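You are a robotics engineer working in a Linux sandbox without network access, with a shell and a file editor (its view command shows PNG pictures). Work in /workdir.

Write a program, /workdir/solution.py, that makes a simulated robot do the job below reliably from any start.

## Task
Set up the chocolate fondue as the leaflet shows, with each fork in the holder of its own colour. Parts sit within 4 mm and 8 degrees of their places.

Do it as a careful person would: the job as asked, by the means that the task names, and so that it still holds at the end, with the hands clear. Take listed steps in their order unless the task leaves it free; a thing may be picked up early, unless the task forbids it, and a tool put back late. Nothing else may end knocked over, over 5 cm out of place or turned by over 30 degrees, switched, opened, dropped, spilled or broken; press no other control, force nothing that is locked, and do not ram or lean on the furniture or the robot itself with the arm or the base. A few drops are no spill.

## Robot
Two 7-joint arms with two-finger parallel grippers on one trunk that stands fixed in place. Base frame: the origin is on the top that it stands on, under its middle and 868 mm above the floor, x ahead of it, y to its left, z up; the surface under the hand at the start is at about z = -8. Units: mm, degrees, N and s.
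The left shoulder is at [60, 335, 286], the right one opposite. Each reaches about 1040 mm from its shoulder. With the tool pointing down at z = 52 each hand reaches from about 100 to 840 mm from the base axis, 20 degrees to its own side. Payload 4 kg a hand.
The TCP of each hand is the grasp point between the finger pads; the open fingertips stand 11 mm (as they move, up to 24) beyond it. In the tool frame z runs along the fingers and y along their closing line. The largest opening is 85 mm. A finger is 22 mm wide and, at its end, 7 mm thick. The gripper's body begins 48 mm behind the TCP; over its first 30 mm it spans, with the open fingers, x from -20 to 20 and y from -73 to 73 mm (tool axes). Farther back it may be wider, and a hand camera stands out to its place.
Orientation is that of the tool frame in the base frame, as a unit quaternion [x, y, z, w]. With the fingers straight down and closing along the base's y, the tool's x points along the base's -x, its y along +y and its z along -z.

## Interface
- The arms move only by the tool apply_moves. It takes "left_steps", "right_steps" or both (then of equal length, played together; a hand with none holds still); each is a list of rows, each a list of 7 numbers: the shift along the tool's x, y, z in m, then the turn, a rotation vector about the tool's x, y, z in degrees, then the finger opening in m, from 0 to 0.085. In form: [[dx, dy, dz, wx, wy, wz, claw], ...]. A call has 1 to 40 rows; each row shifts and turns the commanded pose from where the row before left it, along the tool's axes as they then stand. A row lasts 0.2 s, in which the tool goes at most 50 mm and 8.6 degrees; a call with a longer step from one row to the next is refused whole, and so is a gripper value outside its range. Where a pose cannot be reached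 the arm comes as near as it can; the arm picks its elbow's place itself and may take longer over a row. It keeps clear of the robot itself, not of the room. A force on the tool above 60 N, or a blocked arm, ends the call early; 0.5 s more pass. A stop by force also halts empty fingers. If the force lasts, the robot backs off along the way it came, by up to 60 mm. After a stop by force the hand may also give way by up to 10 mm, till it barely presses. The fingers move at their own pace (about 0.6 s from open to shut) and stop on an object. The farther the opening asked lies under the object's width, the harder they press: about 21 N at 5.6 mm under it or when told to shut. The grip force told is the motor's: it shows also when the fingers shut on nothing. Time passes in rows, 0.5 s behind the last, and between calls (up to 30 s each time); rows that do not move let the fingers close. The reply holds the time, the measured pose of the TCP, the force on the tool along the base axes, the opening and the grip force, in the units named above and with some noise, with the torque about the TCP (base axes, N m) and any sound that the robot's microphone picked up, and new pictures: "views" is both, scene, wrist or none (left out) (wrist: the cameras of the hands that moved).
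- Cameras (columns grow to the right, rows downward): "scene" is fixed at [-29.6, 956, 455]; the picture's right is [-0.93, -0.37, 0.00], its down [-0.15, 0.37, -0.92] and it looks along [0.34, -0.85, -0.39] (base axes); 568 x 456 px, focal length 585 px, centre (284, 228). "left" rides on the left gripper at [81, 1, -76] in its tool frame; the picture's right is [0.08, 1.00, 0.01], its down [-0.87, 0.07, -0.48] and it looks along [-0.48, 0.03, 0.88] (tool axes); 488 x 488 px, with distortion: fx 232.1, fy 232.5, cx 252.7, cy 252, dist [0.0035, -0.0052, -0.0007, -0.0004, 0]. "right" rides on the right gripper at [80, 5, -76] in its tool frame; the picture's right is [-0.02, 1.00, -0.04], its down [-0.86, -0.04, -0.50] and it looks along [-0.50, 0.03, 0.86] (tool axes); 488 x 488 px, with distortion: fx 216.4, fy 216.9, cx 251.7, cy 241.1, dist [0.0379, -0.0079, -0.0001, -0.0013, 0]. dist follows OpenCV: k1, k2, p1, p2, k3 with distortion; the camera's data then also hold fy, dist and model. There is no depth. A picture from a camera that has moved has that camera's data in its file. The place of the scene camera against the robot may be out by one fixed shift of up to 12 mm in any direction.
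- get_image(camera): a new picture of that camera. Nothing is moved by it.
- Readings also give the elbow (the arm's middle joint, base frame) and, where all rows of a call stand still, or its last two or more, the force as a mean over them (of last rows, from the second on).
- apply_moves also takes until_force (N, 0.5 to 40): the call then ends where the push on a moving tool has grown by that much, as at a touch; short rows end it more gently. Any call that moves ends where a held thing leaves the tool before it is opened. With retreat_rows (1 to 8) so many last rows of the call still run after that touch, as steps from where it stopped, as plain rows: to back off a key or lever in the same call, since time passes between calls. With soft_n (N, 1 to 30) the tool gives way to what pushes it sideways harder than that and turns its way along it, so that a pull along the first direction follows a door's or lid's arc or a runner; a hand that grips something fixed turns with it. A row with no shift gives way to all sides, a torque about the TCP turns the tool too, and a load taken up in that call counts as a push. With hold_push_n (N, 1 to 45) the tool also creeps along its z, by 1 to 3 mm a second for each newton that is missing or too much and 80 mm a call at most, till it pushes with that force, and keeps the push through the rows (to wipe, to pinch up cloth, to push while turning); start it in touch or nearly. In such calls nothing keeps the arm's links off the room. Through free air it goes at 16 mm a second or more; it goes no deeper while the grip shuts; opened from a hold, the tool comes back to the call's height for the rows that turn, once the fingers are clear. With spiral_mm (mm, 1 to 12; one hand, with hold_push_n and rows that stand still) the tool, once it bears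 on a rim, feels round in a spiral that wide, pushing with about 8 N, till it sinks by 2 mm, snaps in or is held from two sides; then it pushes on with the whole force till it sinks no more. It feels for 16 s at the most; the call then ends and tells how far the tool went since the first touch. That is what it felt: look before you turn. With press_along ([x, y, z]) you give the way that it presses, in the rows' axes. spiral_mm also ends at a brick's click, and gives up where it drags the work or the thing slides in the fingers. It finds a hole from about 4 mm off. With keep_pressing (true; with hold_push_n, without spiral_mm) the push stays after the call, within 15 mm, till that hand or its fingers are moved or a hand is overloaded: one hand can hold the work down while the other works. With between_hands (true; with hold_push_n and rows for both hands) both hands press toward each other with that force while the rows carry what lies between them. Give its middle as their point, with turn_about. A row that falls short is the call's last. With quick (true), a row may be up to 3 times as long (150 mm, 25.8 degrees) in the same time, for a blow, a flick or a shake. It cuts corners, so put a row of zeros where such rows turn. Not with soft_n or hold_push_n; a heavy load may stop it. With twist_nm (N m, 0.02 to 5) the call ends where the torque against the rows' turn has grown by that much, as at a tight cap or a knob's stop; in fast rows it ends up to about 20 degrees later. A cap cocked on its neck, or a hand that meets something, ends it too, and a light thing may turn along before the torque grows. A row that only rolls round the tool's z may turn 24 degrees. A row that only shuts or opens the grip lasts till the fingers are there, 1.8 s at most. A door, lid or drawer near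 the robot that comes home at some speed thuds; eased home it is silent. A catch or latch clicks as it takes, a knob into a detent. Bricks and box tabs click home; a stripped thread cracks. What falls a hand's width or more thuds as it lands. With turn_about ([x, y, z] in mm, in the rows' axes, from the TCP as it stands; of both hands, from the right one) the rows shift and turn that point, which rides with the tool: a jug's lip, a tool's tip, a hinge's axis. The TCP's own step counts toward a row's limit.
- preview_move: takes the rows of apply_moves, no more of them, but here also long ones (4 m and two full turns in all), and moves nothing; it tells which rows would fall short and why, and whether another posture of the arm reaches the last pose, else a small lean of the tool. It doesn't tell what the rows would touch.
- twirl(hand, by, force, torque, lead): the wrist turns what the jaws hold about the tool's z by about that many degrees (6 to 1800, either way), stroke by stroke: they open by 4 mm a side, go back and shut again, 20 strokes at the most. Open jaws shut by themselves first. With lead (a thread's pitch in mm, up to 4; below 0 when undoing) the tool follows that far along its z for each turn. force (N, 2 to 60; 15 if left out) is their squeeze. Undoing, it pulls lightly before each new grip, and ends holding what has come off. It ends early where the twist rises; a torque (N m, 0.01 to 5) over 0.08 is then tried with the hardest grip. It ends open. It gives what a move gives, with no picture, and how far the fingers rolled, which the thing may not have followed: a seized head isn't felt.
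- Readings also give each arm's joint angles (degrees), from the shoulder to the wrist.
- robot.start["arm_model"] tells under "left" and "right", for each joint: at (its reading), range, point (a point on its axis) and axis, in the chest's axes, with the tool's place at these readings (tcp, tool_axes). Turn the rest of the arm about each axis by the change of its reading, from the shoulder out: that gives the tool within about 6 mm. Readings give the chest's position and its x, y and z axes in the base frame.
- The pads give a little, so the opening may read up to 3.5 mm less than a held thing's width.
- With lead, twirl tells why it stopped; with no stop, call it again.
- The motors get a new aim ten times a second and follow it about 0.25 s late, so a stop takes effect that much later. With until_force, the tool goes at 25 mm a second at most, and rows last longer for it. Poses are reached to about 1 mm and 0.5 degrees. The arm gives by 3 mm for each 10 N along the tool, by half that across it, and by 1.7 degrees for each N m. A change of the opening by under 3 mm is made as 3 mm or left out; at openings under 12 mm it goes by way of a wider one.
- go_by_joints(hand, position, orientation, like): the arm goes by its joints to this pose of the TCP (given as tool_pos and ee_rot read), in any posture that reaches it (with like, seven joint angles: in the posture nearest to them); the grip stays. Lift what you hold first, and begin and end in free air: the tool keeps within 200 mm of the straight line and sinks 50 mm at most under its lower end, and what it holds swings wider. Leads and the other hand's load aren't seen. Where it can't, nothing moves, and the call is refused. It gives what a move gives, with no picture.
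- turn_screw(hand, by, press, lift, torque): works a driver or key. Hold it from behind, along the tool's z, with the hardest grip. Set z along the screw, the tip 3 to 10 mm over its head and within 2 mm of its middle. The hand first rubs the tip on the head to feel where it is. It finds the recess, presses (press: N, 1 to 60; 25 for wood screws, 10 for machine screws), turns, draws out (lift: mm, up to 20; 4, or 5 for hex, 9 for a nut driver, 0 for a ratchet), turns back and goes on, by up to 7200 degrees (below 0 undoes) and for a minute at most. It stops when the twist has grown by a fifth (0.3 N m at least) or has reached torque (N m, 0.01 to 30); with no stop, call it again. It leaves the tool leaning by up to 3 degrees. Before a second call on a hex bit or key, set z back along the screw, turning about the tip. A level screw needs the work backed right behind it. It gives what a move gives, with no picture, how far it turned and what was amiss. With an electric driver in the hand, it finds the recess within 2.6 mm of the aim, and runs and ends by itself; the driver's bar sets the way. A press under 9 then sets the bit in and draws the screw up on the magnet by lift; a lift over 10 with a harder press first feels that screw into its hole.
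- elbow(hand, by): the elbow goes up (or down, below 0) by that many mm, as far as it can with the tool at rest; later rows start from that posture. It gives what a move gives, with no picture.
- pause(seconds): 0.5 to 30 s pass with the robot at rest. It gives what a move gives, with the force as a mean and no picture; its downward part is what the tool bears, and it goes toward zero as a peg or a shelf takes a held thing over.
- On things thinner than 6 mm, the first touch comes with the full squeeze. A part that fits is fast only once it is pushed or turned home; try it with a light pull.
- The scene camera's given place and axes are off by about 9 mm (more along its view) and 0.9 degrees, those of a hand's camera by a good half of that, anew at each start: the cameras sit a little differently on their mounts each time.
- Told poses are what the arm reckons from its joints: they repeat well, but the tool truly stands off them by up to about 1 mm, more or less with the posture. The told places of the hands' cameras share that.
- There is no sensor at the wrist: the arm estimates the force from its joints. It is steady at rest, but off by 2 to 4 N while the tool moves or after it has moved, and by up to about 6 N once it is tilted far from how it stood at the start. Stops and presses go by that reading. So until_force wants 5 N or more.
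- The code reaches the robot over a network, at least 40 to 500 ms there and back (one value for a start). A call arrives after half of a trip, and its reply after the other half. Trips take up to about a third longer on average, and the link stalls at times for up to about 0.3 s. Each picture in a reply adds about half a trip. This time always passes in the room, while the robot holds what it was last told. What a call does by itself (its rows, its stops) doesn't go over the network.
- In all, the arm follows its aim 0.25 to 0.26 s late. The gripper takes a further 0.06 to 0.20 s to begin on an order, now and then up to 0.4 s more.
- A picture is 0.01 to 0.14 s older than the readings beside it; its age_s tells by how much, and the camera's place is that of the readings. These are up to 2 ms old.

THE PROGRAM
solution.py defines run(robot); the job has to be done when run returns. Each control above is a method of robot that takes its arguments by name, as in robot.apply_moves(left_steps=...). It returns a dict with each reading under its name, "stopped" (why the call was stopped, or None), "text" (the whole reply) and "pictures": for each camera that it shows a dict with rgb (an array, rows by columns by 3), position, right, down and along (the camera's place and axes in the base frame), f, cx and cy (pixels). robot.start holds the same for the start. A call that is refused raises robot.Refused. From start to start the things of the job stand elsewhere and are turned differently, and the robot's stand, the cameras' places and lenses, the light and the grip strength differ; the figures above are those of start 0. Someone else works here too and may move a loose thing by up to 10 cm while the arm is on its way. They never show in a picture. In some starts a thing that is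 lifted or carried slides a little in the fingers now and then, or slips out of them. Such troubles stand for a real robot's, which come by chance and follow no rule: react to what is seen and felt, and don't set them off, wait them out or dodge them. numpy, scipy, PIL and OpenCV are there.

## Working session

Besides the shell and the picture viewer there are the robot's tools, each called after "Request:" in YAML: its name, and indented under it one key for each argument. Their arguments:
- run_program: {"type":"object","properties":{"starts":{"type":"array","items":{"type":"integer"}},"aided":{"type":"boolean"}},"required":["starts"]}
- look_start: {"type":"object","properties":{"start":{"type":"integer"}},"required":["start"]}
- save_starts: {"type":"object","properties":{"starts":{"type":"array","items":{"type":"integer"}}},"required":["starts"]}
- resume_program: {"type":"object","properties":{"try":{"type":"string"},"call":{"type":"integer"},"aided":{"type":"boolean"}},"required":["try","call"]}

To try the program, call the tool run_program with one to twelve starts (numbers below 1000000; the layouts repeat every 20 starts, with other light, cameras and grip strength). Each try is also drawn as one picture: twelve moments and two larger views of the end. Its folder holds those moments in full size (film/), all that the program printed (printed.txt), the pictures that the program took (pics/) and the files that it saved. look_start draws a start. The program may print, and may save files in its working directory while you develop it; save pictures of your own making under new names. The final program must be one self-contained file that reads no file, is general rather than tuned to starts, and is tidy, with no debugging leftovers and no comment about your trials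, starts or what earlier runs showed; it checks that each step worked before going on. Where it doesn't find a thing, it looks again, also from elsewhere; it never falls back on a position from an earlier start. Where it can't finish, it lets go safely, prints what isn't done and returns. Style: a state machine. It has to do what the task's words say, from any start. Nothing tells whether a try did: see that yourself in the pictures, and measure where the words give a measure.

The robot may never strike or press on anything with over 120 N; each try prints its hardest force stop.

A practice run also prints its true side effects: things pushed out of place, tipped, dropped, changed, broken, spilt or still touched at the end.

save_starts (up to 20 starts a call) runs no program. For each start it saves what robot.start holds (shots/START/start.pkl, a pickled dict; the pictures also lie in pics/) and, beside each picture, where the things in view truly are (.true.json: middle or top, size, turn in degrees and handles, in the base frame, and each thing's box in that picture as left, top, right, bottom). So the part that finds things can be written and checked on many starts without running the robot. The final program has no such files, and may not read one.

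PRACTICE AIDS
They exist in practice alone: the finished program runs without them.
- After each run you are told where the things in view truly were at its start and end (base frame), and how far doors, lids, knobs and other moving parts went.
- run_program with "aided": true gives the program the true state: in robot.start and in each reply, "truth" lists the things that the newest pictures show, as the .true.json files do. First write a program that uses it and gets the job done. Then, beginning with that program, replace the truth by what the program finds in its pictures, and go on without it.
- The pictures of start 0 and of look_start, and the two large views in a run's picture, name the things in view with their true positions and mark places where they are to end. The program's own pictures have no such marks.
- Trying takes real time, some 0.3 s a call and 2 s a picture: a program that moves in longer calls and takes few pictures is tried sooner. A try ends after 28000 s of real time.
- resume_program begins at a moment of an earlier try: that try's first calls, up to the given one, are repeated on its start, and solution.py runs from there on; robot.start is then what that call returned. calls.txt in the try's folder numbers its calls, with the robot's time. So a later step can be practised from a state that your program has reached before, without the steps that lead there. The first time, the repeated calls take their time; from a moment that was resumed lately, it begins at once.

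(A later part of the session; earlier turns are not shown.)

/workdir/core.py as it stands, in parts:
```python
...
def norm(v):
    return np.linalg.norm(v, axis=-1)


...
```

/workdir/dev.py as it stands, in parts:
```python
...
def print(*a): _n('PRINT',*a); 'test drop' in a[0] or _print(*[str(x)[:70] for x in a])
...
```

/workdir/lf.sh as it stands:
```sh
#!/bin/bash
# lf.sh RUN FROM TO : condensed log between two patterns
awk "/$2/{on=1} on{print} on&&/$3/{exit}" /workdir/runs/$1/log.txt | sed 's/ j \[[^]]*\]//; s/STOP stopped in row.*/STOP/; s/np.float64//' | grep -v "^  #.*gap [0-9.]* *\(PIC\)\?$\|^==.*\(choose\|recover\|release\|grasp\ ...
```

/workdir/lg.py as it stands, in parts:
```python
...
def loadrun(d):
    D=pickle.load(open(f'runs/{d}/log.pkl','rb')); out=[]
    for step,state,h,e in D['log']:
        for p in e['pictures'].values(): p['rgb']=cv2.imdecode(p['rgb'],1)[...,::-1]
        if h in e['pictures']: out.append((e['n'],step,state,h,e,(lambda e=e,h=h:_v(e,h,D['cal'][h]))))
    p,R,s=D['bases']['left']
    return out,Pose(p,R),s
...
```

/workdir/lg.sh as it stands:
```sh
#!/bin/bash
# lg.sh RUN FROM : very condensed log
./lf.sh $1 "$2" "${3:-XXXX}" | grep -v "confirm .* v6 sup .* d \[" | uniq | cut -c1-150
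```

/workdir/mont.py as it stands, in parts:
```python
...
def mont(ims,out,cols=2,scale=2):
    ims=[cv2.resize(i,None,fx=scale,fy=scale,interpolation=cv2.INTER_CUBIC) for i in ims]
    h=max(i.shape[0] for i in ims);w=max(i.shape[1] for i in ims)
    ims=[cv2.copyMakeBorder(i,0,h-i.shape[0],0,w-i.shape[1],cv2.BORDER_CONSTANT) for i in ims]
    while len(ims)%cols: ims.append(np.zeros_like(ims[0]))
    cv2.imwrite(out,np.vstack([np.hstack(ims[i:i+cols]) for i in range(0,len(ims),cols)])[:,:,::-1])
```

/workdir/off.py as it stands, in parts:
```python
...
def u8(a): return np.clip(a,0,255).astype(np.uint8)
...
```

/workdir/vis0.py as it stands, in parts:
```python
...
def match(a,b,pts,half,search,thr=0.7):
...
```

```bash
cd /workdir && cat lg.py; cat src/30_view.py; cat src/70_scene.py; python3 - <<'E'
from lg import *
for r in ('024_start114','024_start117','024_start108','024_start118'):
    L,b,s=loadrun(r)
    print(r,[ (n,state[:3]) for n,step,state,h,e,mk in L if state in('search','inspect')][:26])
E
```

```text
from off import *
def loadrun(d):
    D=pickle.load(open(f'runs/{d}/log.pkl','rb')); out=[]
    for step,state,h,e in D['log']:
        for p in e['pictures'].values(): p['rgb']=cv2.imdecode(p['rgb'],1)[...,::-1]
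        if h in e['pictures']: out.append((e['n'],step,state,h,e,(lambda e=e,h=h:_v(e,h,D['cal'][h]))))
    p,R,s=D['bases']['left']
    return out,Pose(p,R),s
def _v(e,h,c):
    v=mkview(e,h); v.adjust(*c); return v
# ---------------------------------------------------------------- pictures

class View:
    """A picture of a hand camera, with its lens and its place."""

    def __init__(self, picture, tool, gap):
        self.rgb = np.asarray(picture["rgb"], np.float32)
        self.tool, self.gap = tool, gap
        axes = np.array([picture["right"], picture["down"], picture["along"]]).T
        self.told = Pose(np.array(picture["position"], float), Rotation.from_matrix(axes).as_matrix())
        self.focal = np.array([picture["f"], picture.get("fy", picture["f"])])
        self.centre = np.array([picture["cx"], picture["cy"]]) - 0.5
        self.dist = np.array(picture.get("dist", np.zeros(5)), float)
        self.size = np.array(self.rgb.shape[1::-1])
        self.adjust(np.zeros(6), np.ones(3))

    def mount(self, correction):
        self.pose = self.told @ Pose(correction[:3], turn(correction[3:]))

    def adjust(self, correction, white):
        """Applies the camera's calibration: its true mounting and its white balance."""
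        self.mount(correction)
        self.colour = self.rgb * np.float32(white)
        self.grey = self.colour.mean(2)
        self.clear = 1 - self.cover([self.tool(body) for body in finger_bodies(self.gap) + PALM], 4)

    def cover(self, bodies, margin):
        """Mask of the pixels behind some convex bodies, each given by its points."""
        mask = np.zeros(self.rgb.shape[:2], np.uint8)
        for points in bodies:
            local = (points - self.pose.p) @ self.pose.R
            points = points[local[:, 2] > 0.35 * norm(local[:, :2])]
            if len(points) > 2:
                cv2.fillConvexPoly(mask, cv2.convexHull(np.round(self.project(points)).astype(np.int32)), 1)
        return cv2.dilate(mask, np.ones((2 * margin + 1,) * 2, np.uint8)).astype(np.float32)

    def clear_of(self, points):
        """Mask of the pixels that show neither the hand nor a dense cloud of points."""
        mask = np.pad(self.clear, 1)
        columns, rows = np.clip(np.round(self.project(points)) + 1, 0, self.size + 1).astype(int).T
        mask[rows, columns] = 0
        return cv2.erode(mask[1:-1, 1:-1], np.ones((4, 4), np.uint8))

    def distort(self, x, y):
        k1, k2, p1, p2, k3 = self.dist
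        r2 = np.minimum(x * x + y * y, 3.0)
        gain = 1 + r2 * (k1 + r2 * (k2 + r2 * k3))
        return np.stack([x * gain + 2 * p1 * x * y + p2 * (r2 + 2 * x * x),
                         y * gain + p1 * (r2 + 2 * y * y) + 2 * p2 * x * y], -1)

    def project(self, points):
        local = (points - self.pose.p) @ self.pose.R
        depth = np.maximum(local[..., 2], 0.1 * norm(local) + 1e-6)
        return self.distort(local[..., 0] / depth, local[..., 1] / depth) * self.focal + self.centre

    def rays(self, pixels):
        """Lines of sight through pixels, in camera axes."""
        seen = (pixels - self.centre) / self.focal
        ideal = seen.copy()
        for _ in range(6):
            ideal += seen - self.distort(ideal[..., 0], ideal[..., 1])
        return np.concatenate([ideal, np.ones(ideal.shape[:-1] + (1,))], -1)

    def on_level(self, rays, z):
        d = rays @ self.pose.R.T
        return self.pose.p + d * ((z - self.pose.p[2]) / d[..., 2])[..., None]

    def sample(self, image, points):
        return lookup(image, self.project(points))


def lookup(image, pixels):
    """Values of an image at an array of pixel positions; zero outside it."""
    flat = np.float32(pixels).reshape(-1, 2)
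    padded = np.zeros((len(flat) // 1024 + 1, 1024, 2), np.float32)
    padded.reshape(-1, 2)[:len(flat)] = flat
    values = cv2.remap(image, padded, None, cv2.INTER_LINEAR)
    return values.reshape((-1,) + image.shape[2:])[:len(flat)].reshape(pixels.shape[:-1] + image.shape[2:])


def blur(image, sigma):
    return cv2.GaussianBlur(image, (0, 0), sigma)


def ramp(value, low, high):
    return np.clip((value - low) / (high - low), 0, 1)
# ---------------------------------------------------------------- what is known of the table

SIGHT_LINE = turn([0, -15, 0]) @ UP     # in tool axes: where the camera looks just past the fingers


def camera_at(eye, yaw, tilt):
    R = frame(yaw, tilt)
    return Pose(np.asarray(eye, float) - R @ CAMERA_IN_TOOL, R)


def looking_at(point, distance, yaw, tilt):
    return camera_at(point - distance * frame(yaw, tilt) @ SIGHT_LINE, yaw, tilt)


def close_views(point, heading):
    """Tool poses that show a point from one side, each with the angle by which it is off the line of sight."""
    ray = frame(heading, 12) @ SIGHT_LINE
    for yaw, tilt in product(heading + around(12), (12, 0, -15, -30, -45)):
        off = np.degrees(norm(ray - frame(yaw, tilt) @ SIGHT_LINE))
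        if off < 24:
            yield off, camera_at(point - 170 * ray, yaw, tilt)


class Base:
    """The granite base as one hand's camera has measured it."""

    def __init__(self, views, slab):
        found = {}
        for colour in COLOURS:
            holder = Kind("holder", BASE.tubes[:1], [(colour, 36, 5, 10, 0.6), (colour, 20, 0, 9, 0.4),
                                                     (colour, 36, 15, 20, -0.7)])
            score, found[colour] = candidates(holder, views, slab.p, (150, 150), 1)[0]
            if score < 0.4:
                raise Trouble(f"the {colour} holder is not in sight")
        seen = np.array([found[c] for c in COLOURS])
        middle = seen.mean(0)
        ahead = np.sign((found["blue"] + found["green"] - 2 * middle) @ slab.R[:, 0])
        axes = slab.R @ np.diag([ahead, ahead, 1])
        local = (seen - middle) @ axes
        spots = np.sign(local) * np.abs(HOLDER_SPOTS[0])
        match = (local @ [1, 1j, 0]) @ (spots @ [1, -1j, 0]) / (spots ** 2).sum()
        rough = Pose(middle, axes @ spin(np.degrees(np.angle(match))))
        fits = [fit(BASE.scaled(abs(match)), rough @ Pose(np.zeros(3), spin(half_turn)), views,
                    (3, 3, 0.1, 0, 0, 2), (2, 1.2, 1), growth=0.03) for half_turn in (0, 180)]
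        if fits[0].support < max(0.6, fits[1].support):
            raise Trouble("the base does not look as the leaflet shows")
        self.pose, self.size = Pose(fits[0].pose.p, spin(fits[0].pose.yaw)), abs(match) * fits[0].growth
        self.holders = dict(zip(COLOURS, spots))
        sheets = np.array([SlabPicture(self.pose).of(v) for v in views])
        sheets = np.ma.masked_equal(sheets, 0)
        self.speckles = np.float32(np.ma.median(sheets * 128 / sheets.mean((1, 2), keepdims=True), 0).filled(0))

    def seen_in(self, view, search=8):
        """The base's pose according to one view, from its speckles; None if too few of them show."""
        pose = self.pose
        for reach in (search, 3):
            sheet = SlabPicture(pose)
            pixels = sheet.track(self.speckles, view, reach)
            good = np.isfinite(pixels[:, 0])
            if good.sum() < 10:
                return None
            rays, spots = view.rays(pixels[good]), pose.inverse()(sheet.place(sheet.spots[good]))

            def misfit(x):
                moved = pose.nudged(np.r_[x[:3], 0, 0, x[3]])
                apart = (view.on_level(rays, moved.p[2]) - moved(spots))[:, :2].ravel()
                return np.r_[soften(apart / 0.25), (moved.p[2] - self.pose.p[2]) / 0.3]

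            result = least_squares(misfit, np.zeros(4))
            pose = pose.nudged(np.r_[result.x[:3], 0, 0, result.x[3]])
        return pose if np.median(np.abs(result.fun)) < 1.5 else None

    def anchor(self, view):
        """Corrects a view's place by where it shows the base."""
        view.pose = self.pose @ (self.seen_in(view) or self.pose).inverse() @ view.pose
        return view

    @property
    def board_level(self):
        return self.pose.p[2] - SLAB_THICKNESS * self.size

    def ground(self, surroundings=False):
        """Heights of the table, the board and the slab; if asked, with room left for what stands round the board."""
        x, y, _ = np.moveaxis(self.pose.inverse()(Terrain.points()), -1, 0) / self.size
        beside, behind = np.abs(x - BOARD_MIDDLE[0]) - BOARD_HALF[0], y - BOARD_MIDDLE[1] - BOARD_HALF[1]
        on_board = (beside < 0) & (np.abs(y - BOARD_MIDDLE[1]) < BOARD_HALF[1])
        heights = np.where(on_board, 0, -BOARD_THICKNESS)
        heights = np.where(np.hypot((np.abs(x) - 116).clip(0), (np.abs(y) - 66).clip(0)) < 18, SLAB_THICKNESS, heights)
        if surroundings:
            heights = np.where((x < 0) & (beside > 39) & (y > 0), 42, heights)
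            heights = np.where((x < 0) & (beside > 110), 85, heights)
            heights = np.where((behind > 15) & (x < 290), np.minimum(1.9 * (behind - 15), 270), heights)
        return np.float32(self.board_level + heights * self.size)


def find_glass(views, base):
    """The drinking glass that stands beyond the board's left end."""
    beyond = base.pose(np.array([-520, 0, -SLAB_THICKNESS * base.size]))
    (_, point), kind = max(((candidates(kind, views, beyond, (160, 70), 1)[0], kind) for kind in GLASSES),
                           key=lambda found: found[0][0])
    return Item(kind, Pose(point))
024_start114 [(84, 'sea'), (86, 'sea'), (88, 'sea'), (90, 'sea'), (92, 'sea'), (94, 'sea'), (96, 'ins'), (98, 'ins'), (100, 'ins'), (102, 'ins'), (104, 'ins'), (106, 'ins'), (108, 'ins'), (110, 'ins'), (114, 'sea'), (116, 'sea'), (118, 'sea'), (120, 'sea'), (122, 'sea'), (124, 'sea'), (126, 'ins'), (128, 'ins'), (130, 'ins'), (132, 'ins'), (134, 'ins'), (136, 'ins')]
024_start117 [(88, 'sea'), (90, 'sea'), (92, 'sea'), (94, 'sea'), (96, 'sea'), (98, 'sea'), (140, 'sea'), (142, 'sea'), (144, 'sea'), (146, 'sea'), (148, 'sea'), (150, 'sea'), (152, 'ins'), (154, 'ins'), (156, 'ins'), (158, 'ins'), (160, 'ins'), (162, 'ins'), (164, 'ins'), (166, 'ins'), (170, 'sea'), (172, 'sea'), (174, 'sea'), (176, 'sea'), (178, 'sea'), (180, 'sea')]
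024_start108 [(84, 'sea'), (86, 'sea'), (88, 'sea'), (90, 'sea'), (92, 'sea'), (94, 'sea'), (96, 'ins'), (98, 'ins'), (100, 'ins'), (102, 'ins'), (110, 'sea'), (112, 'sea'), (114, 'sea'), (116, 'sea'), (118, 'sea'), (120, 'sea'), (162, 'sea'), (164, 'sea'), (166, 'sea'), (168, 'sea'), (170, 'sea'), (172, 'sea'), (174, 'ins'), (176, 'ins'), (178, 'ins'), (180, 'ins')]
024_start118 [(84, 'sea'), (86, 'sea'), (88, 'sea'), (90, 'sea'), (92, 'sea'), (94, 'sea'), (96, 'ins'), (98, 'ins'), (100, 'ins'), (102, 'ins'), (104, 'ins'), (106, 'ins'), (108, 'ins'), (110, 'ins'), (114, 'sea'), (116, 'sea'), (118, 'sea'), (120, 'sea'), (122, 'sea'), (124, 'sea'), (126, 'ins'), (128, 'ins'), (130, 'ins'), (132, 'ins'), (136, 'sea'), (138, 'sea')]
```

```bash
cd /workdir && python3 - <<'E'
from lg import *
ims=[]
for r,ns in (('024_start114',(90,94)),('024_start117',(146,150)),('024_start108',(168,172))):
    L,b,s=loadrun(r)
    for n,step,state,h,e,mk in L:
        if n in ns: im=u8(mk().colour).copy(); cv2.putText(im,r[-3:]+' '+str(n),(4,18),0,.6,(255,255,0),2); ims.append(im)
mont(ims,'v/a.png',3,1)
E
cat src/40_fit.py
```

```text
# ---------------------------------------------------------------- finding and fitting parts

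# Hue, its leeway and the least saturation.
PAINTS = {"red": (0, 19, 0.42), "copper": (21, 13, 0.48), "yellow": (52, 16, 0.45),
          "green": (122, 40, 0.25), "blue": (214, 28, 0.25)}


def paint(view, name):
    """For each pixel, how well it matches a paint, from 0 to 1."""
    hue, saturation, _ = cv2.split(cv2.cvtColor(view.colour / 255, cv2.COLOR_RGB2HSV))
    shade = view.grey / np.median(view.grey[view.clear > 0])
    if name == "iron":
        return np.float32(ramp(shade, 0.78, 0.48) * ramp(saturation, 0.5, 0.3))
    if name == "grey":
        return np.float32(ramp(saturation, 0.26, 0.14))
    middle, width, least = PAINTS[name]
    return np.float32(ramp(np.abs(wrap(hue - middle)), width + 2, width - 2)
                      * ramp(saturation, least - 0.06, least + 0.06) * ramp(shade, 0.15, 0.25))


def contrast_image(view):
    r, g, b = cv2.split(view.colour)
    return cv2.merge([view.grey, r - g, b - g])


def edge_field(image):
    """Edge strength times (cos, sin) of twice the direction across the edge."""
    image = blur(image, 0.7)
    gy, gx = np.gradient(image / (blur(image[..., 0], 4)[..., None] + 20), axis=(0, 1))
    tensor = np.stack([(gx * gx - gy * gy).sum(2), (2 * gx * gy).sum(2)], -1)
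    return tensor / ((gx * gx + gy * gy).sum(2)[..., None] + 0.03 ** 2)


def candidates(kind, views, centre, half, count):
    """The likeliest spots for a part that stands upright within a box round `centre`: [(score, point)]."""
    step = 1.5
    reach = step * np.ceil(max(p[3] for p in kind.probes) / step)
    floor = grid(Pose(np.asarray(centre, float)), half[0] + reach, half[1] + reach, step)
    offsets = grid(Pose(np.zeros(3)), reach, reach, step)
    distance, direction = norm(offsets), 2 * np.arctan2(offsets[..., 1], offsets[..., 0])
    paints = {name: [paint(v, name) for v in views] for name in {p[0] for p in kind.probes} - {"rim"}}
    score = 0
    for name, z, inner, outer, weight in kind.probes:
        points = floor + z * UP
        seen = [v.sample(v.clear, points) > 0.99 for v in views]
        total = np.maximum(np.sum(seen, 0), 3)
        band = (distance >= inner) & (distance <= outer)
        kernel = np.float32(weight * band / band.sum())
        if name == "rim":
            mean = sum(edge_field(v.sample(contrast_image(v), points)) * s[..., None]
                       for v, s in zip(views, seen)) / total[..., None]
            layers = [(mean[..., 0], kernel * np.cos(direction)), (mean[..., 1], kernel * np.sin(direction))]
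        else:
            layers = [(sum(v.sample(p, points) * s for v, p, s in zip(views, paints[name], seen)) / total, kernel)]
        score = score + sum(cv2.filter2D(np.float32(layer), -1, np.float32(k)) for layer, k in layers)
    inner = slice(int(reach / step), -int(reach / step))
    score, floor, found = score[inner, inner], floor[inner, inner], []
    for _ in range(count):
        at = np.unravel_index(score.argmax(), score.shape)
        found.append((float(score[at]), floor[at]))
        score[norm(floor - floor[at]) < max(16, 0.6 * kind.radius)] = -1
    return found


def blocked(tubes, points, eye, both_ways):
    """Whether the line of sight to each point runs through the tubes (if both_ways, also behind it)."""
    ray = eye - points
    rise = np.where(np.abs(ray[:, 2]) < 1e-6, 1e-6, ray[:, 2])
    flat = ray[:, :2]
    hit = np.zeros(len(points), bool)
    for t in tubes:
        ends = np.sort([(t.z0 + 0.2 - points[:, 2]) / rise, (t.z1 - 0.2 - points[:, 2]) / rise], 0)
        first, last = np.maximum(ends[0], np.where(both_ways, -9, 0)), np.minimum(ends[1], 1)
        start = points[:, :2] - (t.x, t.y)
        nearest = np.clip(-(start * flat).sum(1) / ((flat * flat).sum(1) + 1e-9), first, last)
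        near, a, b = (norm(start + s[:, None] * flat) for s in (nearest, first, last))
        hit |= (first < last) & (near < min(t.radius, t.top_radius) - 0.2) & (np.maximum(a, b) > t.hole + 0.2 * (t.hole > 0))
    return hit


def outline(tubes, eye):
    """Points and directions of the edges of a part that show from `eye`, in the part's axes."""
    points, directions, marked = [], [], []
    for t in (t for t in tubes if t.drawn):
        middle = np.array([t.x, t.y, 0])
        circles = {(t.z0, t.radius), (t.z1, t.top_radius), (t.z0, t.hole), (t.z1, t.hole)} | {(t.z1, r) for r in t.marked}
        for z, r in sorted(c for c in circles if c[1] > 2):
            a = around(int(np.clip(1.8 * r, 12, 64)))
            points.append(middle + polar(r, a, z))
            directions.append(polar(1, a + 90))
            marked.append(np.full(len(a), z == t.z1 and r in t.marked))
        bearing = np.degrees(np.arctan2(eye[1] - t.y, eye[0] - t.x))
        away = np.hypot(eye[0] - t.x, eye[1] - t.y)
        share = (np.arange(int((t.z1 - t.z0) / 3)) + 0.5) * 3 / (t.z1 - t.z0)
        for side in (-1, 1) if away > 1.3 * t.radius else ():
            a = bearing + side * np.degrees(np.arccos(t.radius / away))
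            low, high = polar(t.radius, a, t.z0), polar(t.top_radius, a, t.z1)
            points.append(middle + low + share[:, None] * (high - low))
            directions.append(np.tile(unit(high - low), (len(share), 1)))
            marked.append(np.zeros(len(share), bool))
    points, directions, marked = map(np.concatenate, (points, directions, marked))
    shown = ~blocked(tubes, points, eye, ~marked)
    return points[shown], directions[shown]


def find_edges(view, points, directions, reach):
    """Looks across each model edge for the picture's edge, up to `reach` mm away.

    An edge must be plain on one side, which those of the granite's speckles are not.
    Returns the normals of the planes through the camera and the edges, and which edges were found.
    """
    pixels = view.project(points)
    along = unit(view.project(points + 0.1 * directions) - pixels)
    across = along[:, ::-1] * (1, -1)
    span = np.maximum(reach * view.focal[0] / norm(points - view.pose.p), 1.2)[:, None]
    offsets = span * np.linspace(-1, 1, 17)
    line = pixels[:, None] + offsets[..., None] * across[:, None]
    image = contrast_image(view)
    ahead, behind = (sum(lookup(image, line + (side * across + k * along)[:, None]) for k in (-1, 0, 1)) / 3
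                     for side in (0.8, -0.8))
    strength = norm(ahead - behind) / ((ahead + behind)[..., 0].mean(1, keepdims=True) / 2 + 20)
    flanks = np.array([[lookup(view.grey, line + (side * across + k * along)[:, None]) for k in np.linspace(-3, 3, 5)]
                       for side in (1.8, -1.8)])
    plain = (flanks.std(1) < 0.1 * (flanks.mean(1) + 20)).any(0)
    crest = (strength[:, 1:-1] >= strength[:, :-2]) & (strength[:, 1:-1] >= strength[:, 2:]) & plain[:, 1:-1]
    best = 1 + (crest * strength[:, 1:-1] * np.hanning(23)[4:-4]).argmax(1)
    row = np.arange(len(points))
    found = crest[row, best - 1] & (strength[row, best] > 0.05)
    shift = offsets[row, best] + span[:, 0] / 8 * peak(*(strength[row, best + k] for k in (-1, 0, 1)))
    rays = view.rays(pixels + np.where(found, shift, 0)[:, None] * across) @ view.pose.R.T
    return unit(np.cross(rays, directions)), found


def visible_outline(kind, pose, view, others):
    points, directions = outline(kind.tubes, pose.inverse()(view.pose.p))
    points, directions = pose(points), directions @ pose.R.T
    shown = view.sample(view.clear, points) > 0.99
    shown &= norm(np.cross(unit(points - view.pose.p), directions)) > 0.2
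    for other in others:
        into = other.pose.inverse()
        shown &= ~blocked(other.kind.tubes, into(points), into(view.pose.p), False)
    return points[shown], directions[shown]


@dataclass
class Fit:
    pose: Pose
    support: float = 0.0    # share of the model's edges that the pictures show
    count: int = 0          # number of the model's edge points that were in view
    growth: float = 1.0
    lead: float = 1.0       # by how much it beats the fit of the part turned end for end


def fit(kind, pose, views, spread, reaches=(3, 2, 1.2), others=(), growth=0.0, pivot=None):
    """Moves a part's model onto the edges in the views.

    `spread` is how far the pose may be off: (x, y, z, about x, about y, about z), in the axes of
    `pivot`, or else in the part's own.
    """
    pivot, result, drift = pivot or pose, Fit(pose), np.zeros(7)
    on_pivot = pivot.inverse() @ pose
    prior = np.diag(1 / np.maximum([*spread[:3], *np.radians(spread[3:]), growth], 1e-5))
    for reach in reaches:
        rows, errors, scales, count = [], [], [], 0
        for view in views:
            points, directions = visible_outline(kind.scaled(result.growth), result.pose, view, others)
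            count += len(points)
            if len(points):
                normals, found = find_edges(view, points, directions, reach)
                points, normals = points[found], normals[found]
                arm = points - pivot(drift[:3])
                rows.append(np.column_stack([normals @ pivot.R, np.cross(arm, normals) @ pivot.R, (arm * normals).sum(1)]))
                errors.append(((points - view.pose.p) * normals).sum(1))
                scales.append(0.2 + 0.3 * norm(points - view.pose.p) / view.focal[0])
        if not count:
            return Fit(pose)
        rows, errors, scales = map(np.concatenate, (rows, errors, scales))
        x = np.zeros(7)
        for loose in np.geomspace(max(reach / 0.5, 1), 1, 6):
            weight = 0.5 / scales / np.sqrt(1 + ((errors + rows @ x) / (scales * loose)) ** 2)
            x = np.linalg.lstsq(np.vstack([rows * weight[:, None], prior]),
                                -np.concatenate([errors * weight, prior @ drift]), rcond=None)[0]
        drift += x
        support = (np.abs(errors + rows @ x) < 1.6 * scales).sum() / count
        result = Fit(pivot @ Pose(drift[:3].copy(), turn(np.degrees(drift[3:6]))) @ on_pivot, support, count, 1 + drift[6])
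    return result


def paint_at(views, name, points, unseen=0.5):
    """How well the views show a paint at each of the points."""
    seen = [v.sample(v.clear, points) > 0.99 for v in views]
    return (sum(v.sample(paint(v, name), points) * s for v, s in zip(views, seen)) + 0.01 * unseen) / (sum(seen) + 0.01)


def turned_to_key(kind, pose, views):
    """The pose, turned about its axis till the part's eyes, dots or handle lie where they are seen."""
    name, points, share = kind.key
    yaws = np.arange(0, kind.period, 1.0)
    score = np.sign(share) * paint_at(views, name, np.array([pose(points @ spin(y).T) for y in yaws])).mean(1)
    top = np.clip(score - 0.5 * (score.max() + np.median(score)), 0, None)
    top *= np.abs(wrap(yaws - yaws[score.argmax()], kind.period)) < 20
    phase = np.angle((top * np.exp(2j * np.pi * yaws / kind.period)).sum())
    return pose @ Pose(np.zeros(3), spin(phase * kind.period / (2 * np.pi)))


def settle(kind, point, views, others=()):
    """The best fit of a part near a candidate spot: upright if that fits well, else leaning."""
    pose = Pose(point)
    if kind.period:
        pose = turned_to_key(kind, pose, views)
    best = fit(kind, pose, views, (3, 3, 1, 1, 1, 2), (3, 2, 1.2), others)
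    top = Pose(kind.height * UP)
    leans = [np.zeros(3)] + [polar(0.7 * kind.may_lean, a) for a in around(6) if kind.may_lean > 3]
    for lean in leans:
        if best.support > 0.75 and lean.any():
            break
        start = (pose @ top).nudged(np.r_[0, 0, 0, lean]) @ top.inverse()
        tried = fit(kind, start, views, (8, 8, 5, 12, 12, 2), (6, 4, 2.5, 1.5, 1.2), others)
        if tried.support > best.support + 0.03:
            best = tried
    return replace(best, pose=turned_to_key(kind, best.pose, views)) if kind.period not in (0, 120) else best


def convincing(kind, found, views):
    """Whether a fit shows that the part is really there.  Where the edges are clear, a sheen may hide some paint."""
    if kind.key:
        name, points, share = kind.key
        if paint_at(views, name, found.pose(points), unseen=1).mean() < share * (0.4 if found.support > 0.78 else 1):
            return False
    return found.support >= kind.least[1]
```

View /workdir/v/a.png

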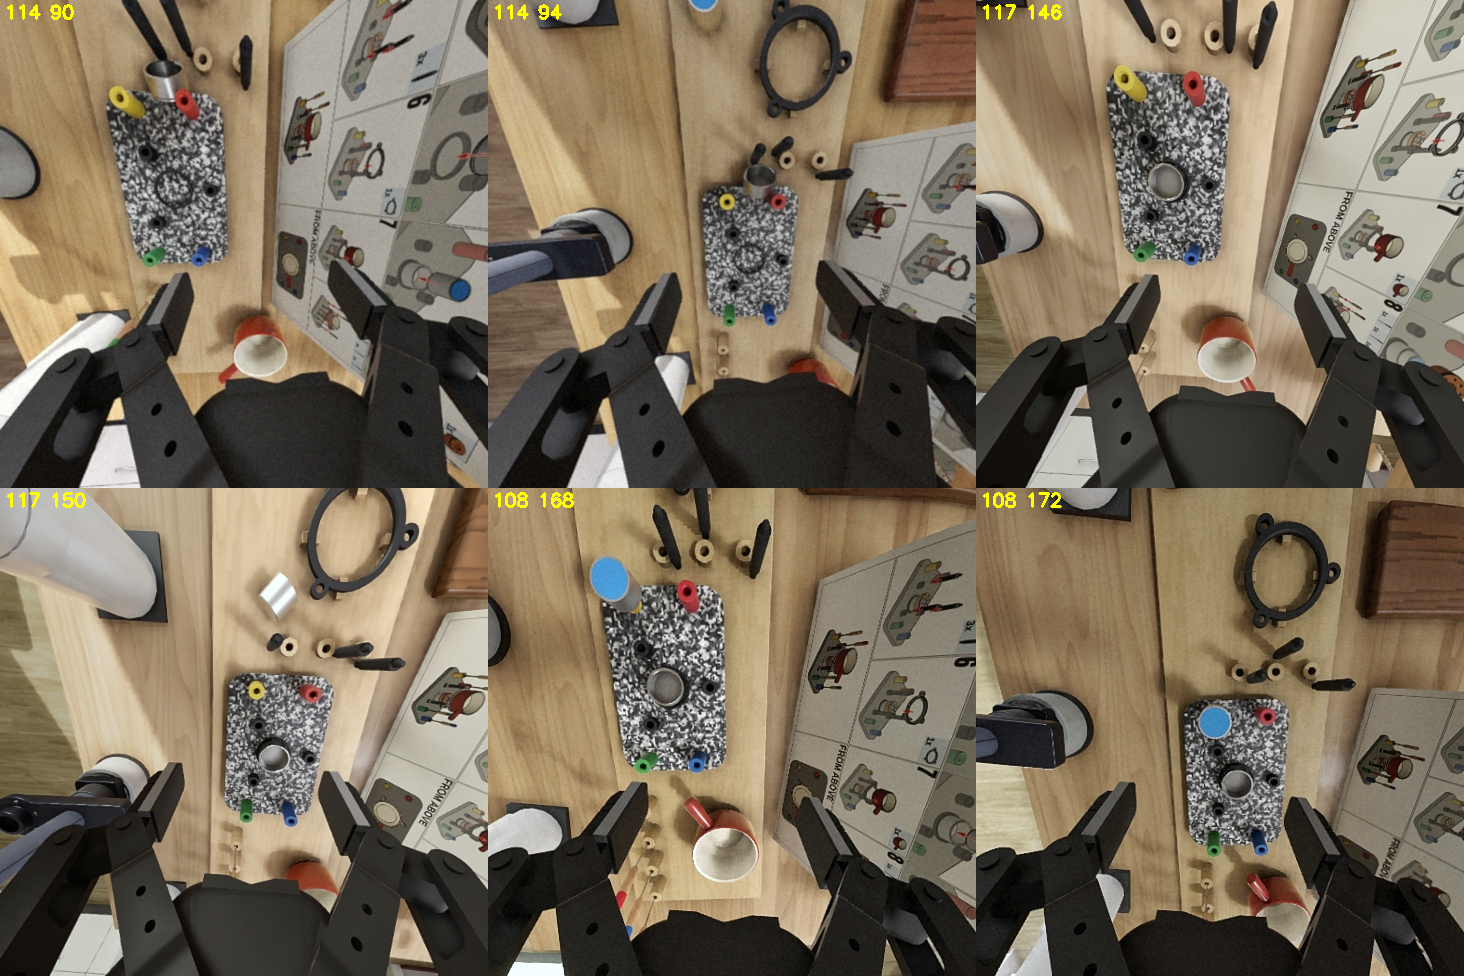

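```bash
cd /workdir && grep -B7 -m2 "did not get where" runs/024_start114/log.txt | cut -c1-230; grep -c . runs/024_start114/log.txt; grep "PRINT\|DROP\|  plan" runs/024_start114/log.txt | sed -n 7,50p | cut -c1-130
cat > fs.py <<'E'
"""support of close inspections against truth"""
import re,glob,numpy as np,collections
R=collections.defaultdict(list)
for f in sorted(glob.glob('runs/*/log.txt')):
    true={}; ins=False
    for l in open(f):
        if 'INSPECT ' in l: ins=True; true={}
        m=re.match(r'\s+TRUE (.*?) \[(.*?)\]',l)
        if m: true.setdefault(m[1],[]).append(np.array(eval(m[2])))
        m=re.match(r'\s+fallen (.*?) ([0-9.]+) lead (\S+) @\[(.*?)\]',l)
        if m and ins:
            k=m[1].split()[-1] if 'ring' not in m[1] else m[1]; key={'tub':'tub','cup':'cup','fork':m[1].split()[0]+' dip','leg':'leg'}.get(k,k)
            T=[p for n,ps in true.items() if key in n for p in ps]
            if T: R[k].append((float(m[2]),min(np.linalg.norm(p-np.array([float(x) for x in m[4].split()])) for p in T)))
        if 'INSPECTED' in l: ins=False
for k,v in R.items():
    v=np.array(v); print(k,'good',np.sort(v[v[:,1]<6,0])[:14],(v[:,1]<6).sum(),'bad',np.sort(v[v[:,1]>=6,0])[-14:],(v[:,1]>=6).sum())
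E
python3 fs.py
```

```text
PRINT fuel tub: neither hand could get hold of it
== fuel tub recover t=1121.5
  #491 l ap 2 p [230.9 105.7 118.7] a [-150.1 12.1 0.1] F [0.0 0.5 1.4] gap 85.3 j [29 18 -13 130 -13 37 -61]  
  #492 l ap 7 until p [230.8 106.5 179.2] a [-150.1 12.1 0.2] F [-0.4 0.5 0.7] gap 85.3 j [29 10 -13 124 -12 50 -63]  
== fuel tub search t=1126.2
  #493 l ap 16 p [377.2 -231.2 238.3] a [-91.1 -9.4 0.2] F [-0.1 0.4 0.0] gap 85.3 j [63 68 4 2 1 117 -149]  
     TEXT left hand out of reach, approached as far as the arm can: row 14 (row 14: joint 4, 6 at its end (1 is at the shoulder); short by 10.0 mm and 2.0 degrees)
PRINT fuel tub: the left arm did not get where it was sent
--
PRINT leg 1: test drop
== leg 1 recover t=1369.4
  #598 l ap 2 p [251.9 -80.2 254.5] a [-320.7 -0.3 -0.0] F [-0.7 0.9 1.9] gap 8.0 j [23 45 -79 87 44 84 37]  
  #599 l ap 7 until p [251.9 -79.5 314.2] a [-320.8 -0.3 -0.0] F [0.5 0.0 -0.1] gap 8.0 j [24 42 -82 79 41 92 40]  
== leg 1 search t=1373.9
  #600 l ap 38 p [375.1 -233.9 244.6] a [-99.2 -9.5 0.2] F [0.1 -1.2 0.7] gap 85.3 j [63 69 -18 1 24 118 -142]  
     TEXT left hand out of reach, approached as far as the arm can: row 35 (row 35: joint 4, 6 at its end (1 is at the shoulder); short by 3.0 mm and 3.0 degrees)
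PRINT leg 1: the left arm did not get where it was sent
1149
  plan burner cup right [-94 -5 -0] held [-180 -50 0] open 72 cost 52.2 place [264.3 -54.7 26.1] lean 0.0 yaw -49.5
PRINT burner cup: it did not go all the way in
PRINT burner cup: it did not go all the way in
  plan burner cup right [-111 2 15] held [158 -40 0] open 72 cost 32.7 place [264.3 -54.7 26.1] lean 0.0 yaw 175.5
  plan fuel tub right [-172 0 -0] held [-173 0 0] open 63 cost 9.9 place [264.3 -54.7 28.9] lean 0.0 yaw -94.5
DROP fuel tub 10 21
PRINT fuel tub: test drop
PRINT fuel tub: neither hand could get hold of it
PRINT fuel tub: the left arm did not get where it was sent
  plan fuel tub right [-225 -20 -0] held [135 -20 0] open 63 cost 13.3 place [264.3 -54.7 28.9] lean 0.0 yaw 10.5
  plan flame ring right [-103 -10 -0] held [-105 -10 0] open 77 cost 10.8 place [264.3 -54.7 49.7] lean 0.0 yaw 85.5
DROP flame ring 3 19
PRINT flame ring: test drop
  plan flame ring left [-65 -8 -8] held [-67 -20 0] open 77 cost 12.4 place [264.5 -55.0 49.5] lean 0.0 yaw -94.5
  plan leg 1 left [-330 -0 -0] held [30 0 0] open 38 cost 8.8 place [231.8 -102.6 25.9] lean 0.0 yaw 10.5
DROP leg 1 9 18
PRINT leg 1: test drop
PRINT leg 1: the left arm did not get where it was sent
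  plan leg 1 right [15 5 -0] held [15 5 0] open 38 cost 11.8 place [231.7 -102.3 26.1] lean 0.0 yaw -139.5
  plan leg 2 right [-75 -5 0] held [-75 -5 0] open 38 cost 8.9 place [321.8 -59.2 26.1] lean 0.0 yaw 55.5
  plan leg 3 left [-180 -43 -0] held [-180 -40 0] open 38 cost 34.6 place [239.6 -2.9 25.9] lean 0.0 yaw -139.5
PRINT The leg may have moved.
PRINT leg 3: neither hand could get hold of it
PRINT leg 3: the left arm did not get where it was sent
  plan leg 3 right [-15 -0 0] held [-15 0 0] open 38 cost 14.9 place [239.4 -2.7 26.1] lean 0.0 yaw -64.5
PRINT leg 3: the fingers shut to 0.0 mm
PRINT leg 3: neither hand could get hold of it
  plan leg 3 left [-179 -28 3] held [-180 -30 0] open 38 cost 21.1 place [239.6 -2.9 25.9] lean 0.0 yaw 10.5
PRINT The leg may have moved.
PRINT leg 3: neither hand could get hold of it
PRINT leg 3: the left arm did not get where it was sent
PRINT Not done: leg 3, pot ring, pot, red fork, yellow fork, green fork, blue fork
fork good [0.57 0.59 0.6  0.6  0.61 0.61 0.61 0.62 0.62 0.62 0.62 0.63 0.63 0.63] 43 bad [0.46 0.47 0.47 0.47 0.47 0.48 0.49 0.5  0.51 0.51 0.51 0.53 0.53 0.55] 37
leg good [0.55 0.61 0.62 0.62 0.63 0.63 0.64 0.64 0.64 0.65 0.65 0.65 0.66 0.66] 47 bad [] 0
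cup good [0.65 0.68 0.69 0.73 0.77 0.8  0.82 0.82 0.84 0.84 0.85 0.86 0.87 0.87] 25 bad [0.59 0.59 0.6  0.6  0.61 0.62 0.62 0.63 0.63 0.63 0.64 0.65 0.66 0.72] 35
tub good [0.72 0.74 0.76 0.77 0.77 0.78 0.78 0.78 0.78 0.78 0.78 0.79 0.79 0.79] 33 bad [0.52 0.53 0.53 0.53 0.53 0.54 0.54 0.54 0.54 0.56 0.56 0.58 0.6  0.65] 45
```

```bash
cd /workdir; ./lg.sh 024_start114 "plan leg 3" | grep -v "confirm\|TEXT" | uniq | head -64
```

```text
  plan leg 3 left [-180 -43 -0] held [-180 -40 0] open 38 cost 34.6 place [239.6 -2.9 25.9] lean 0.0 yaw -139.5
== leg 3 approach t=1554.5
PRINT The leg may have moved.
   INSPECT leg mid [431.5 -171.2 44.4] lean 3
   fallen leg 0.48 lead 0.000 @[428.8 -202.1 21.7] lean 98.0 [-0.03 -0.99 -0.14]
   INSPECTED ('[428.8 -202.1 21.7]', 98.0, 'VAGUE', '[-0.03 -0.99 -0.14]')
== leg 3 shove t=1583.8
   INSPECT leg mid [428.8 -202.1 21.7] lean 98
   standing leg 0.48 [211.0 -98.1 25.9] lean 0.2 yaw -0.0
   fallen leg 0.53 lead 0.038 @[426.6 -205.1 26.7] lean 121.5 [0.12 -0.84 -0.52]
   INSPECTED ('[211.0 -98.3 72.4]', 0.2, '', '[0.00 -0.00 1.00]')
PRINT leg 3: neither hand could get hold of it
== leg 3 search t=1625.0
PRINT leg 3: the left arm did not get where it was sent
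== leg 3 search t=1630.7
  plan leg 3 right [-15 -0 0] held [-15 0 0] open 38 cost 14.9 place [239.4 -2.7 26.1] lean 0.0 yaw -64.5
== leg 3 approach t=1668.8
     TRUE iron leg [232.0, -102.0, 72.0] z [26.0, 119.0] tilt 0 yaw -36.0
PRINT leg 3: the fingers shut to 0.0 mm
== leg 3 search t=1697.2
   fallen leg 0.54 lead 0.057 @[427.6 -202.2 21.5] lean 114.0 [0.16 -0.90 -0.41]
   INSPECT leg mid [427.6 -202.2 21.5] lean 114
   fallen leg 0.51 lead 0.012 @[429.0 -199.5 17.7] lean 119.6 [-0.03 0.87 -0.49]
   INSPECTED ('[429.0 -199.5 17.7]', 119.6, 'VAGUE', '[-0.03 0.87 -0.49]')
== leg 3 shove t=1748.7
   INSPECT leg mid [429.0 -199.5 17.7] lean 120
   fallen leg 0.52 lead 0.072 @[429.3 -196.5 18.1] lean 116.3 [-0.01 0.90 -0.44]
   INSPECTED ('[429.3 -196.5 18.1]', 116.3, 'VAGUE', '[-0.01 0.90 -0.44]')
PRINT leg 3: neither hand could get hold of it
== leg 3 search t=1792.9
   standing leg 0.49 [424.7 -177.6 12.0] lean 3.4 yaw -0.0
  plan leg 3 left [-179 -28 3] held [-180 -30 0] open 38 cost 21.1 place [239.6 -2.9 25.9] lean 0.0 yaw 10.5
== leg 3 approach t=1838.5
PRINT The leg may have moved.
   INSPECT leg mid [426.5 -175.5 58.5] lean 3
   fallen leg 0.49 lead 0.009 @[426.7 -201.8 28.5] lean 60.2 [-0.08 0.86 0.50]
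   INSPECTED ('[426.7 -201.8 28.5]', 60.2, 'VAGUE', '[-0.08 0.86 0.50]')
== leg 3 shove t=1867.6
   INSPECT leg mid [426.7 -201.8 28.5] lean 60
   fallen leg 0.43 lead 0.046 @[427.1 -202.0 23.5] lean 100.1 [0.00 -0.98 -0.18]
   INSPECTED False
PRINT leg 3: neither hand could get hold of it
== leg 3 search t=1908.8
PRINT leg 3: the left arm did not get where it was sent
== leg 3 finish t=1913.1
PRINT Not done: leg 3, pot ring, pot, red fork, yellow fork, green fork, blue fork
```

```bash
cd /workdir && cat > ss.py <<'E'
import re,glob,numpy as np,collections
R=collections.defaultdict(list)
for f in sorted(glob.glob('runs/0[12]*/log.txt')):
    if int(f[5:8])<15: continue
    b=None; st=''
    for l in open(f):
        if l.startswith('=='): st=l.split()[-2]
        m=re.match(r'  base \[(.*?)\] lean \S+ yaw (\S+)',l)
        if m: b=np.array([float(x) for x in m[1].split()]); a=np.radians(float(m[2]))
        m=re.match(r'\s+standing (.*?) ([0-9.]+) \[(.*?)\]',l)
        if m:
            d=np.array([float(x) for x in m[3].split()])-b; loc=(np.cos(a)*d[0]+np.sin(a)*d[1],-np.sin(a)*d[0]+np.cos(a)*d[1],d[2])
            R[m[1] if 'fork' not in m[1] else 'fork'].append((float(m[2]),f[5:-8].replace('start',''),st[:3],[int(x) for x in loc]))
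for k,v in R.items():
    v.sort(); print(k,len(v),np.percentile([x[0] for x in v],[5,25,50]),[x for x in v if x[0]<.66][:22])
E
python3 ss.py | sed "s/[',]//g"
```

```text
burner cup 93 [0.606 0.77  0.82 ] [(0.58 024_113 sho [-154 -35 -18]) (0.58 024_113 sho [-154 -35 -17]) (0.58 024_113 sho [-154 -35 -17]) (0.58 024_113 sho [-154 -35 -17]) (0.6 024_113 sho [-154 -35 -18]) (0.61 024_113 sho [-154 -35 -18]) (0.62 024_113 sho [-154 -35 -18]) (0.63 024_113 sea [-165 -38 -17]) (0.64 019_66 sur [-207 -79 -17]) (0.64 022_66 sur [-207 -79 -16])]
fuel tub 86 [0.61 0.72 0.78] [(0.46 024_108 sho [-113 -64 2]) (0.59 024_108 sho [-103 -54 15]) (0.6 019_69 sur [-315 -28 -17]) (0.6 024_117 sur [-255 -60 -17]) (0.61 017_37 sea [-199 -77 -18]) (0.61 017_37 sur [-254 -59 -18]) (0.62 020_79 sur [-180 -69 -18]) (0.64 020_79 sea [-180 -68 -16]) (0.64 022_69 sur [-315 -28 -17]) (0.65 019_69 sea [-318 -25 -18]) (0.65 022_66 sur [-250 -25 -17])]
flame ring 87 [0.806 0.86  0.89 ] [(0.65 020_79 sur [-410 53 -17])]
leg 237 [0.65 0.74 0.79] [(0.48 024_114 sho [47 -49 0]) (0.49 024_114 sea [109 169 -14]) (0.5 024_114 sea [102 178 -28]) (0.56 023_111 sur [-180 59 -16]) (0.58 023_111 sur [-182 8 -17]) (0.61 020_79 sur [-171 -11 -18]) (0.61 020_79 sur [-156 134 -18]) (0.62 020_75 sur [-145 4 -16]) (0.62 020_79 sur [-163 35 -17]) (0.62 023_111 sur [-145 126 -17]) (0.63 024_115 sea [-38 43 0]) (0.65 020_80 sur [-166 -11 -18]) (0.65 023_108 sur [-155 20 -16])]
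pot ring 77 [0.87 0.91 0.93] []
pot 72 [0.741  0.8475 0.88  ] []
fork 322 [0.75 0.84 0.88] [(0.4 018_49 sea [108 0 -2]) (0.44 018_46 cho [82 -5 -2]) (0.47 021_76 ver [61 -18 -19]) (0.49 017_36 sea [156 76 -25]) (0.52 017_36 sea [158 72 -23]) (0.59 017_36 sea [149 47 -22]) (0.6 017_33 aud [111 -40 -22]) (0.61 017_36 sea [153 46 -17]) (0.62 017_36 sea [118 14 -21]) (0.64 017_33 aud [114 -48 -31])]
```

```bash
cd /workdir && cp -r src src_v6 && cat ed.py t20.py t26.py t41.py && grep -n "def frame" -A8 src/20_geom.py && grep -n "def pointing" -A6 src/20_geom.py
```

```text
def sub(f,*pairs):
    p='/workdir/src/'+f if f[0].isdigit() else '/workdir/'+f; s=open(p).read()
    for a,b in zip(pairs[::2],pairs[1::2]):
        assert s.count(a)==1,(f,s.count(a),a[:70]); s=s.replace(a,b)
    open(p,'w').write(s)
def between(f,a,b,new):
    p='/workdir/src/'+f; s=open(p).read(); i=s.index(a); j=s.index(b,i) if b else len(s)
    open(p,'w').write(s[:i]+new+s[j:])
from off import *
import time,sys
def mkjob(s,b=None,k=None):
    class R: start={}
    job=Fondue(R); 
    if b is None: b,k=BASES[s,'left']
    B=Base.__new__(Base); B.pose,B.size=b,k; B.board=b.moved(-18.2*k*UP)
    B.holders=dict(red=HOLDER_SPOTS[1],yellow=HOLDER_SPOTS[0],green=HOLDER_SPOTS[2],blue=HOLDER_SPOTS[3])
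    job.bases={'left':B,'right':B}; job.arm=job.arms['left']; job.steps=leaflet_steps(B); return job,b,k
if __name__=='__main__':
  job,b,k=mkjob(0)
  for i in map(int,sys.argv[1:]):
    st=job.steps[i]
    for j,x in enumerate(job.steps): x.placed=Item(x.kind,b@Pose(x.spot)) if j<i else None
    ter=job.terrain(); K=st.kind; T=[b@Pose(st.spot,spin(y)) for y in range(0,360,15)]
    for spot in ((-290,20),(280,70)) if i<8 else ((280,70),(250,-85)):
        o=[]; t0=time.time()
        for hd in range(0,360,30):
            R=spin(hd)@turn([0,90,0]); c=b(np.r_[spot,-18.2*k+K.grip.width/2+(12 if spot[0]<0 else 0)]); it=Item(K,Pose(c-R[:,2]*K.height/2,R))
            P=min((p for a in job.arms.values() for p in plan_grasps(a,it,ter,lambda h:T,[])),key=lambda p:p.cost,default=None)
            o.append(f"{P.arm.name[0]}{P.cost:.0f}({angles((it.pose@P.held).R)[1]:.0f})" if P else '--')
        print(st.name,spot,' '.join(o),round((time.time()-t0)/12,1),flush=True)
"""plan feasibility on the 20 layouts"""
from t20 import *
F=pickle.load(open('fits.pkl','rb')); FX=pickle.load(open('fx.pkl','rb'))
names=[(CUP,'cup'),(TUB,'fuel'),(FLAME,'flame'),(LEG,'leg'),(RING,'pot ring'),(POT,'chocolate pot')]+[(FORKS[c],c+' dip') for c in COLOURS]
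Arm.stance=property(lambda a:a.stance_at(Pose(np.array([340,130+230*a.side,370.]),frame(-165 if a.side>0 else -140))))
Arm.rows=lambda *a:{}
for s in map(int,sys.argv[1:]):
    job,b,k=mkjob(s); job.glass=[FX[s][0]]; job.loose=[Item(K.scaled(k),f.pose) for K,n in names for f in F[s,n]]; o=[]
    job.link.ask=lambda *a,**k:{'text':''}; job.take_over=lambda arm:setattr(job,'arm',arm)
    for st in job.steps:
        job.choose(); P=job.plan; e=min(map(P.arm.ease,sweep(job.rehearsal())))
        o.append(f"{P.arm.name[0]}{P.cost:.0f}z{P.held.p[2]-24:.0f}/{angles((P.item.pose@P.held).R)[1]:.0f}"+(f'(e{e:.0f})' if e<5 else '')); job.loose.remove(P.item); st.placed=Item(st.kind,P.place)
    print(s,' '.join(o).replace('/-0','').replace('/0',''),flush=True)
"""rolled rods: plan or shove available?"""
from t20 import *
from collections import Counter
F=pickle.load(open('fits.pkl','rb')); FX=pickle.load(open('fx.pkl','rb'))
names=[(CUP,'cup'),(TUB,'fuel'),(FLAME,'flame'),(LEG,'leg'),(RING,'pot ring'),(POT,'chocolate pot')]+[(FORKS[c],c+' dip') for c in COLOURS]
rng=np.random.default_rng(int(sys.argv[1])); C=Counter(); T=[]
for trial in range(int(sys.argv[2])):
    s=int(rng.integers(20)); job,b,k=mkjob(s); job.glass=[FX[s][0]]; job.loose=[Item(K.scaled(k),f.pose) for K,n in names for f in F[s,n]]
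    i=int(rng.choice([3,4,5,3,4,5,8,9,10,11]))
    for j,st in enumerate(job.steps[:i+1]):
        job.loose.remove(next(x for x in job.loose if x.kind.name==st.kind.name))
        if j<i: st.placed=Item(st.kind,b@Pose(st.spot))
    job.step=st; K=st.kind; ter=job.terrain(); body=Item(K,Pose(np.zeros(3))).surface(3)*(.75,.75,1)
    def pose(c,hd): R=spin(hd)@turn([0,90,0]); return Pose(c-R[:,2]*K.height/2,R)
    free=lambda c,hd: ter.clearance(pose(c,hd)(body)+1*UP)>0
    while True:
        c=b([rng.uniform(-260,-130) if i<8 else rng.uniform(130,400),rng.uniform(-90,130),0]); c[2]=ter.ground[Terrain.cells(c)]+K.grip.width/2; hd=rng.uniform(0,360)
        if free(c,hd): break
    for _ in range(120):
        for dh in (0,1,-1,2,-2):
            c2=c+polar(1,hd+90)
            if free(c2,hd+dh) and ter.ground[Terrain.cells(c2)]>c[2]-9: c,hd=c2,hd+dh; break
    it=Item(K,pose(c,hd),1); job.loose.append(it); o=''
    for n in range(3):
        t0=time.time(); r=next((str(rest) for rest in (None,90) if job.plans_for(it,rest)),None); T.append(time.time()-t0)
        if r: o+=r; break
        t0=time.time(); W=[w for a in job.arms.values() for w in plan_shoves(a,it,ter,job.base.board_level,[]) if w[0]<np.inf]
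        if not W: o+='STUCK'; break
        w=min(W,key=first); o+='shove '; print('  ',s,st.name,b.inverse()(it.middle).round(),round(hd-b.yaw)%180,'cost',round(w[0]),'shift',(w[3]@b.R).round(),round(time.time()-t0,1)); it.pose=it.pose.moved(w[3])
    if 'STUCK' in o or o.endswith(' '): print(s,st.name,b.inverse()(it.middle).round(),round(hd-b.yaw)%180,o)
    C[K.name[-3:],o]+=1
print(sorted(C.items()),np.round([np.mean(T),np.max(T)],1))
30:def frame(yaw, tilt=0.0, roll=0.0):
31-    """Tool axes: fingers down, turned by yaw; a negative tilt raises the camera."""
32-    return spin(yaw) @ turn([0, -tilt, 0]) @ turn([roll, 0, 0]) @ DOWN
33-
34-
35-def angles(R, near=0.0):
36-    """Inverse of frame(), with the yaw unwrapped toward `near`."""
37-    M = R @ DOWN
38-    yaw = np.degrees(np.arctan2(M[1, 0], M[0, 0]))
20:def pointing(axis):
21-    """Axes whose z is the given direction and whose y is level."""
22-    x, y, z = axis
23-    return spin(np.degrees(np.arctan2(y, x))) @ turn([0, np.degrees(np.arctan2(np.hypot(x, y), z)), 0])
24-
25-
26-def rotvec(R):
```

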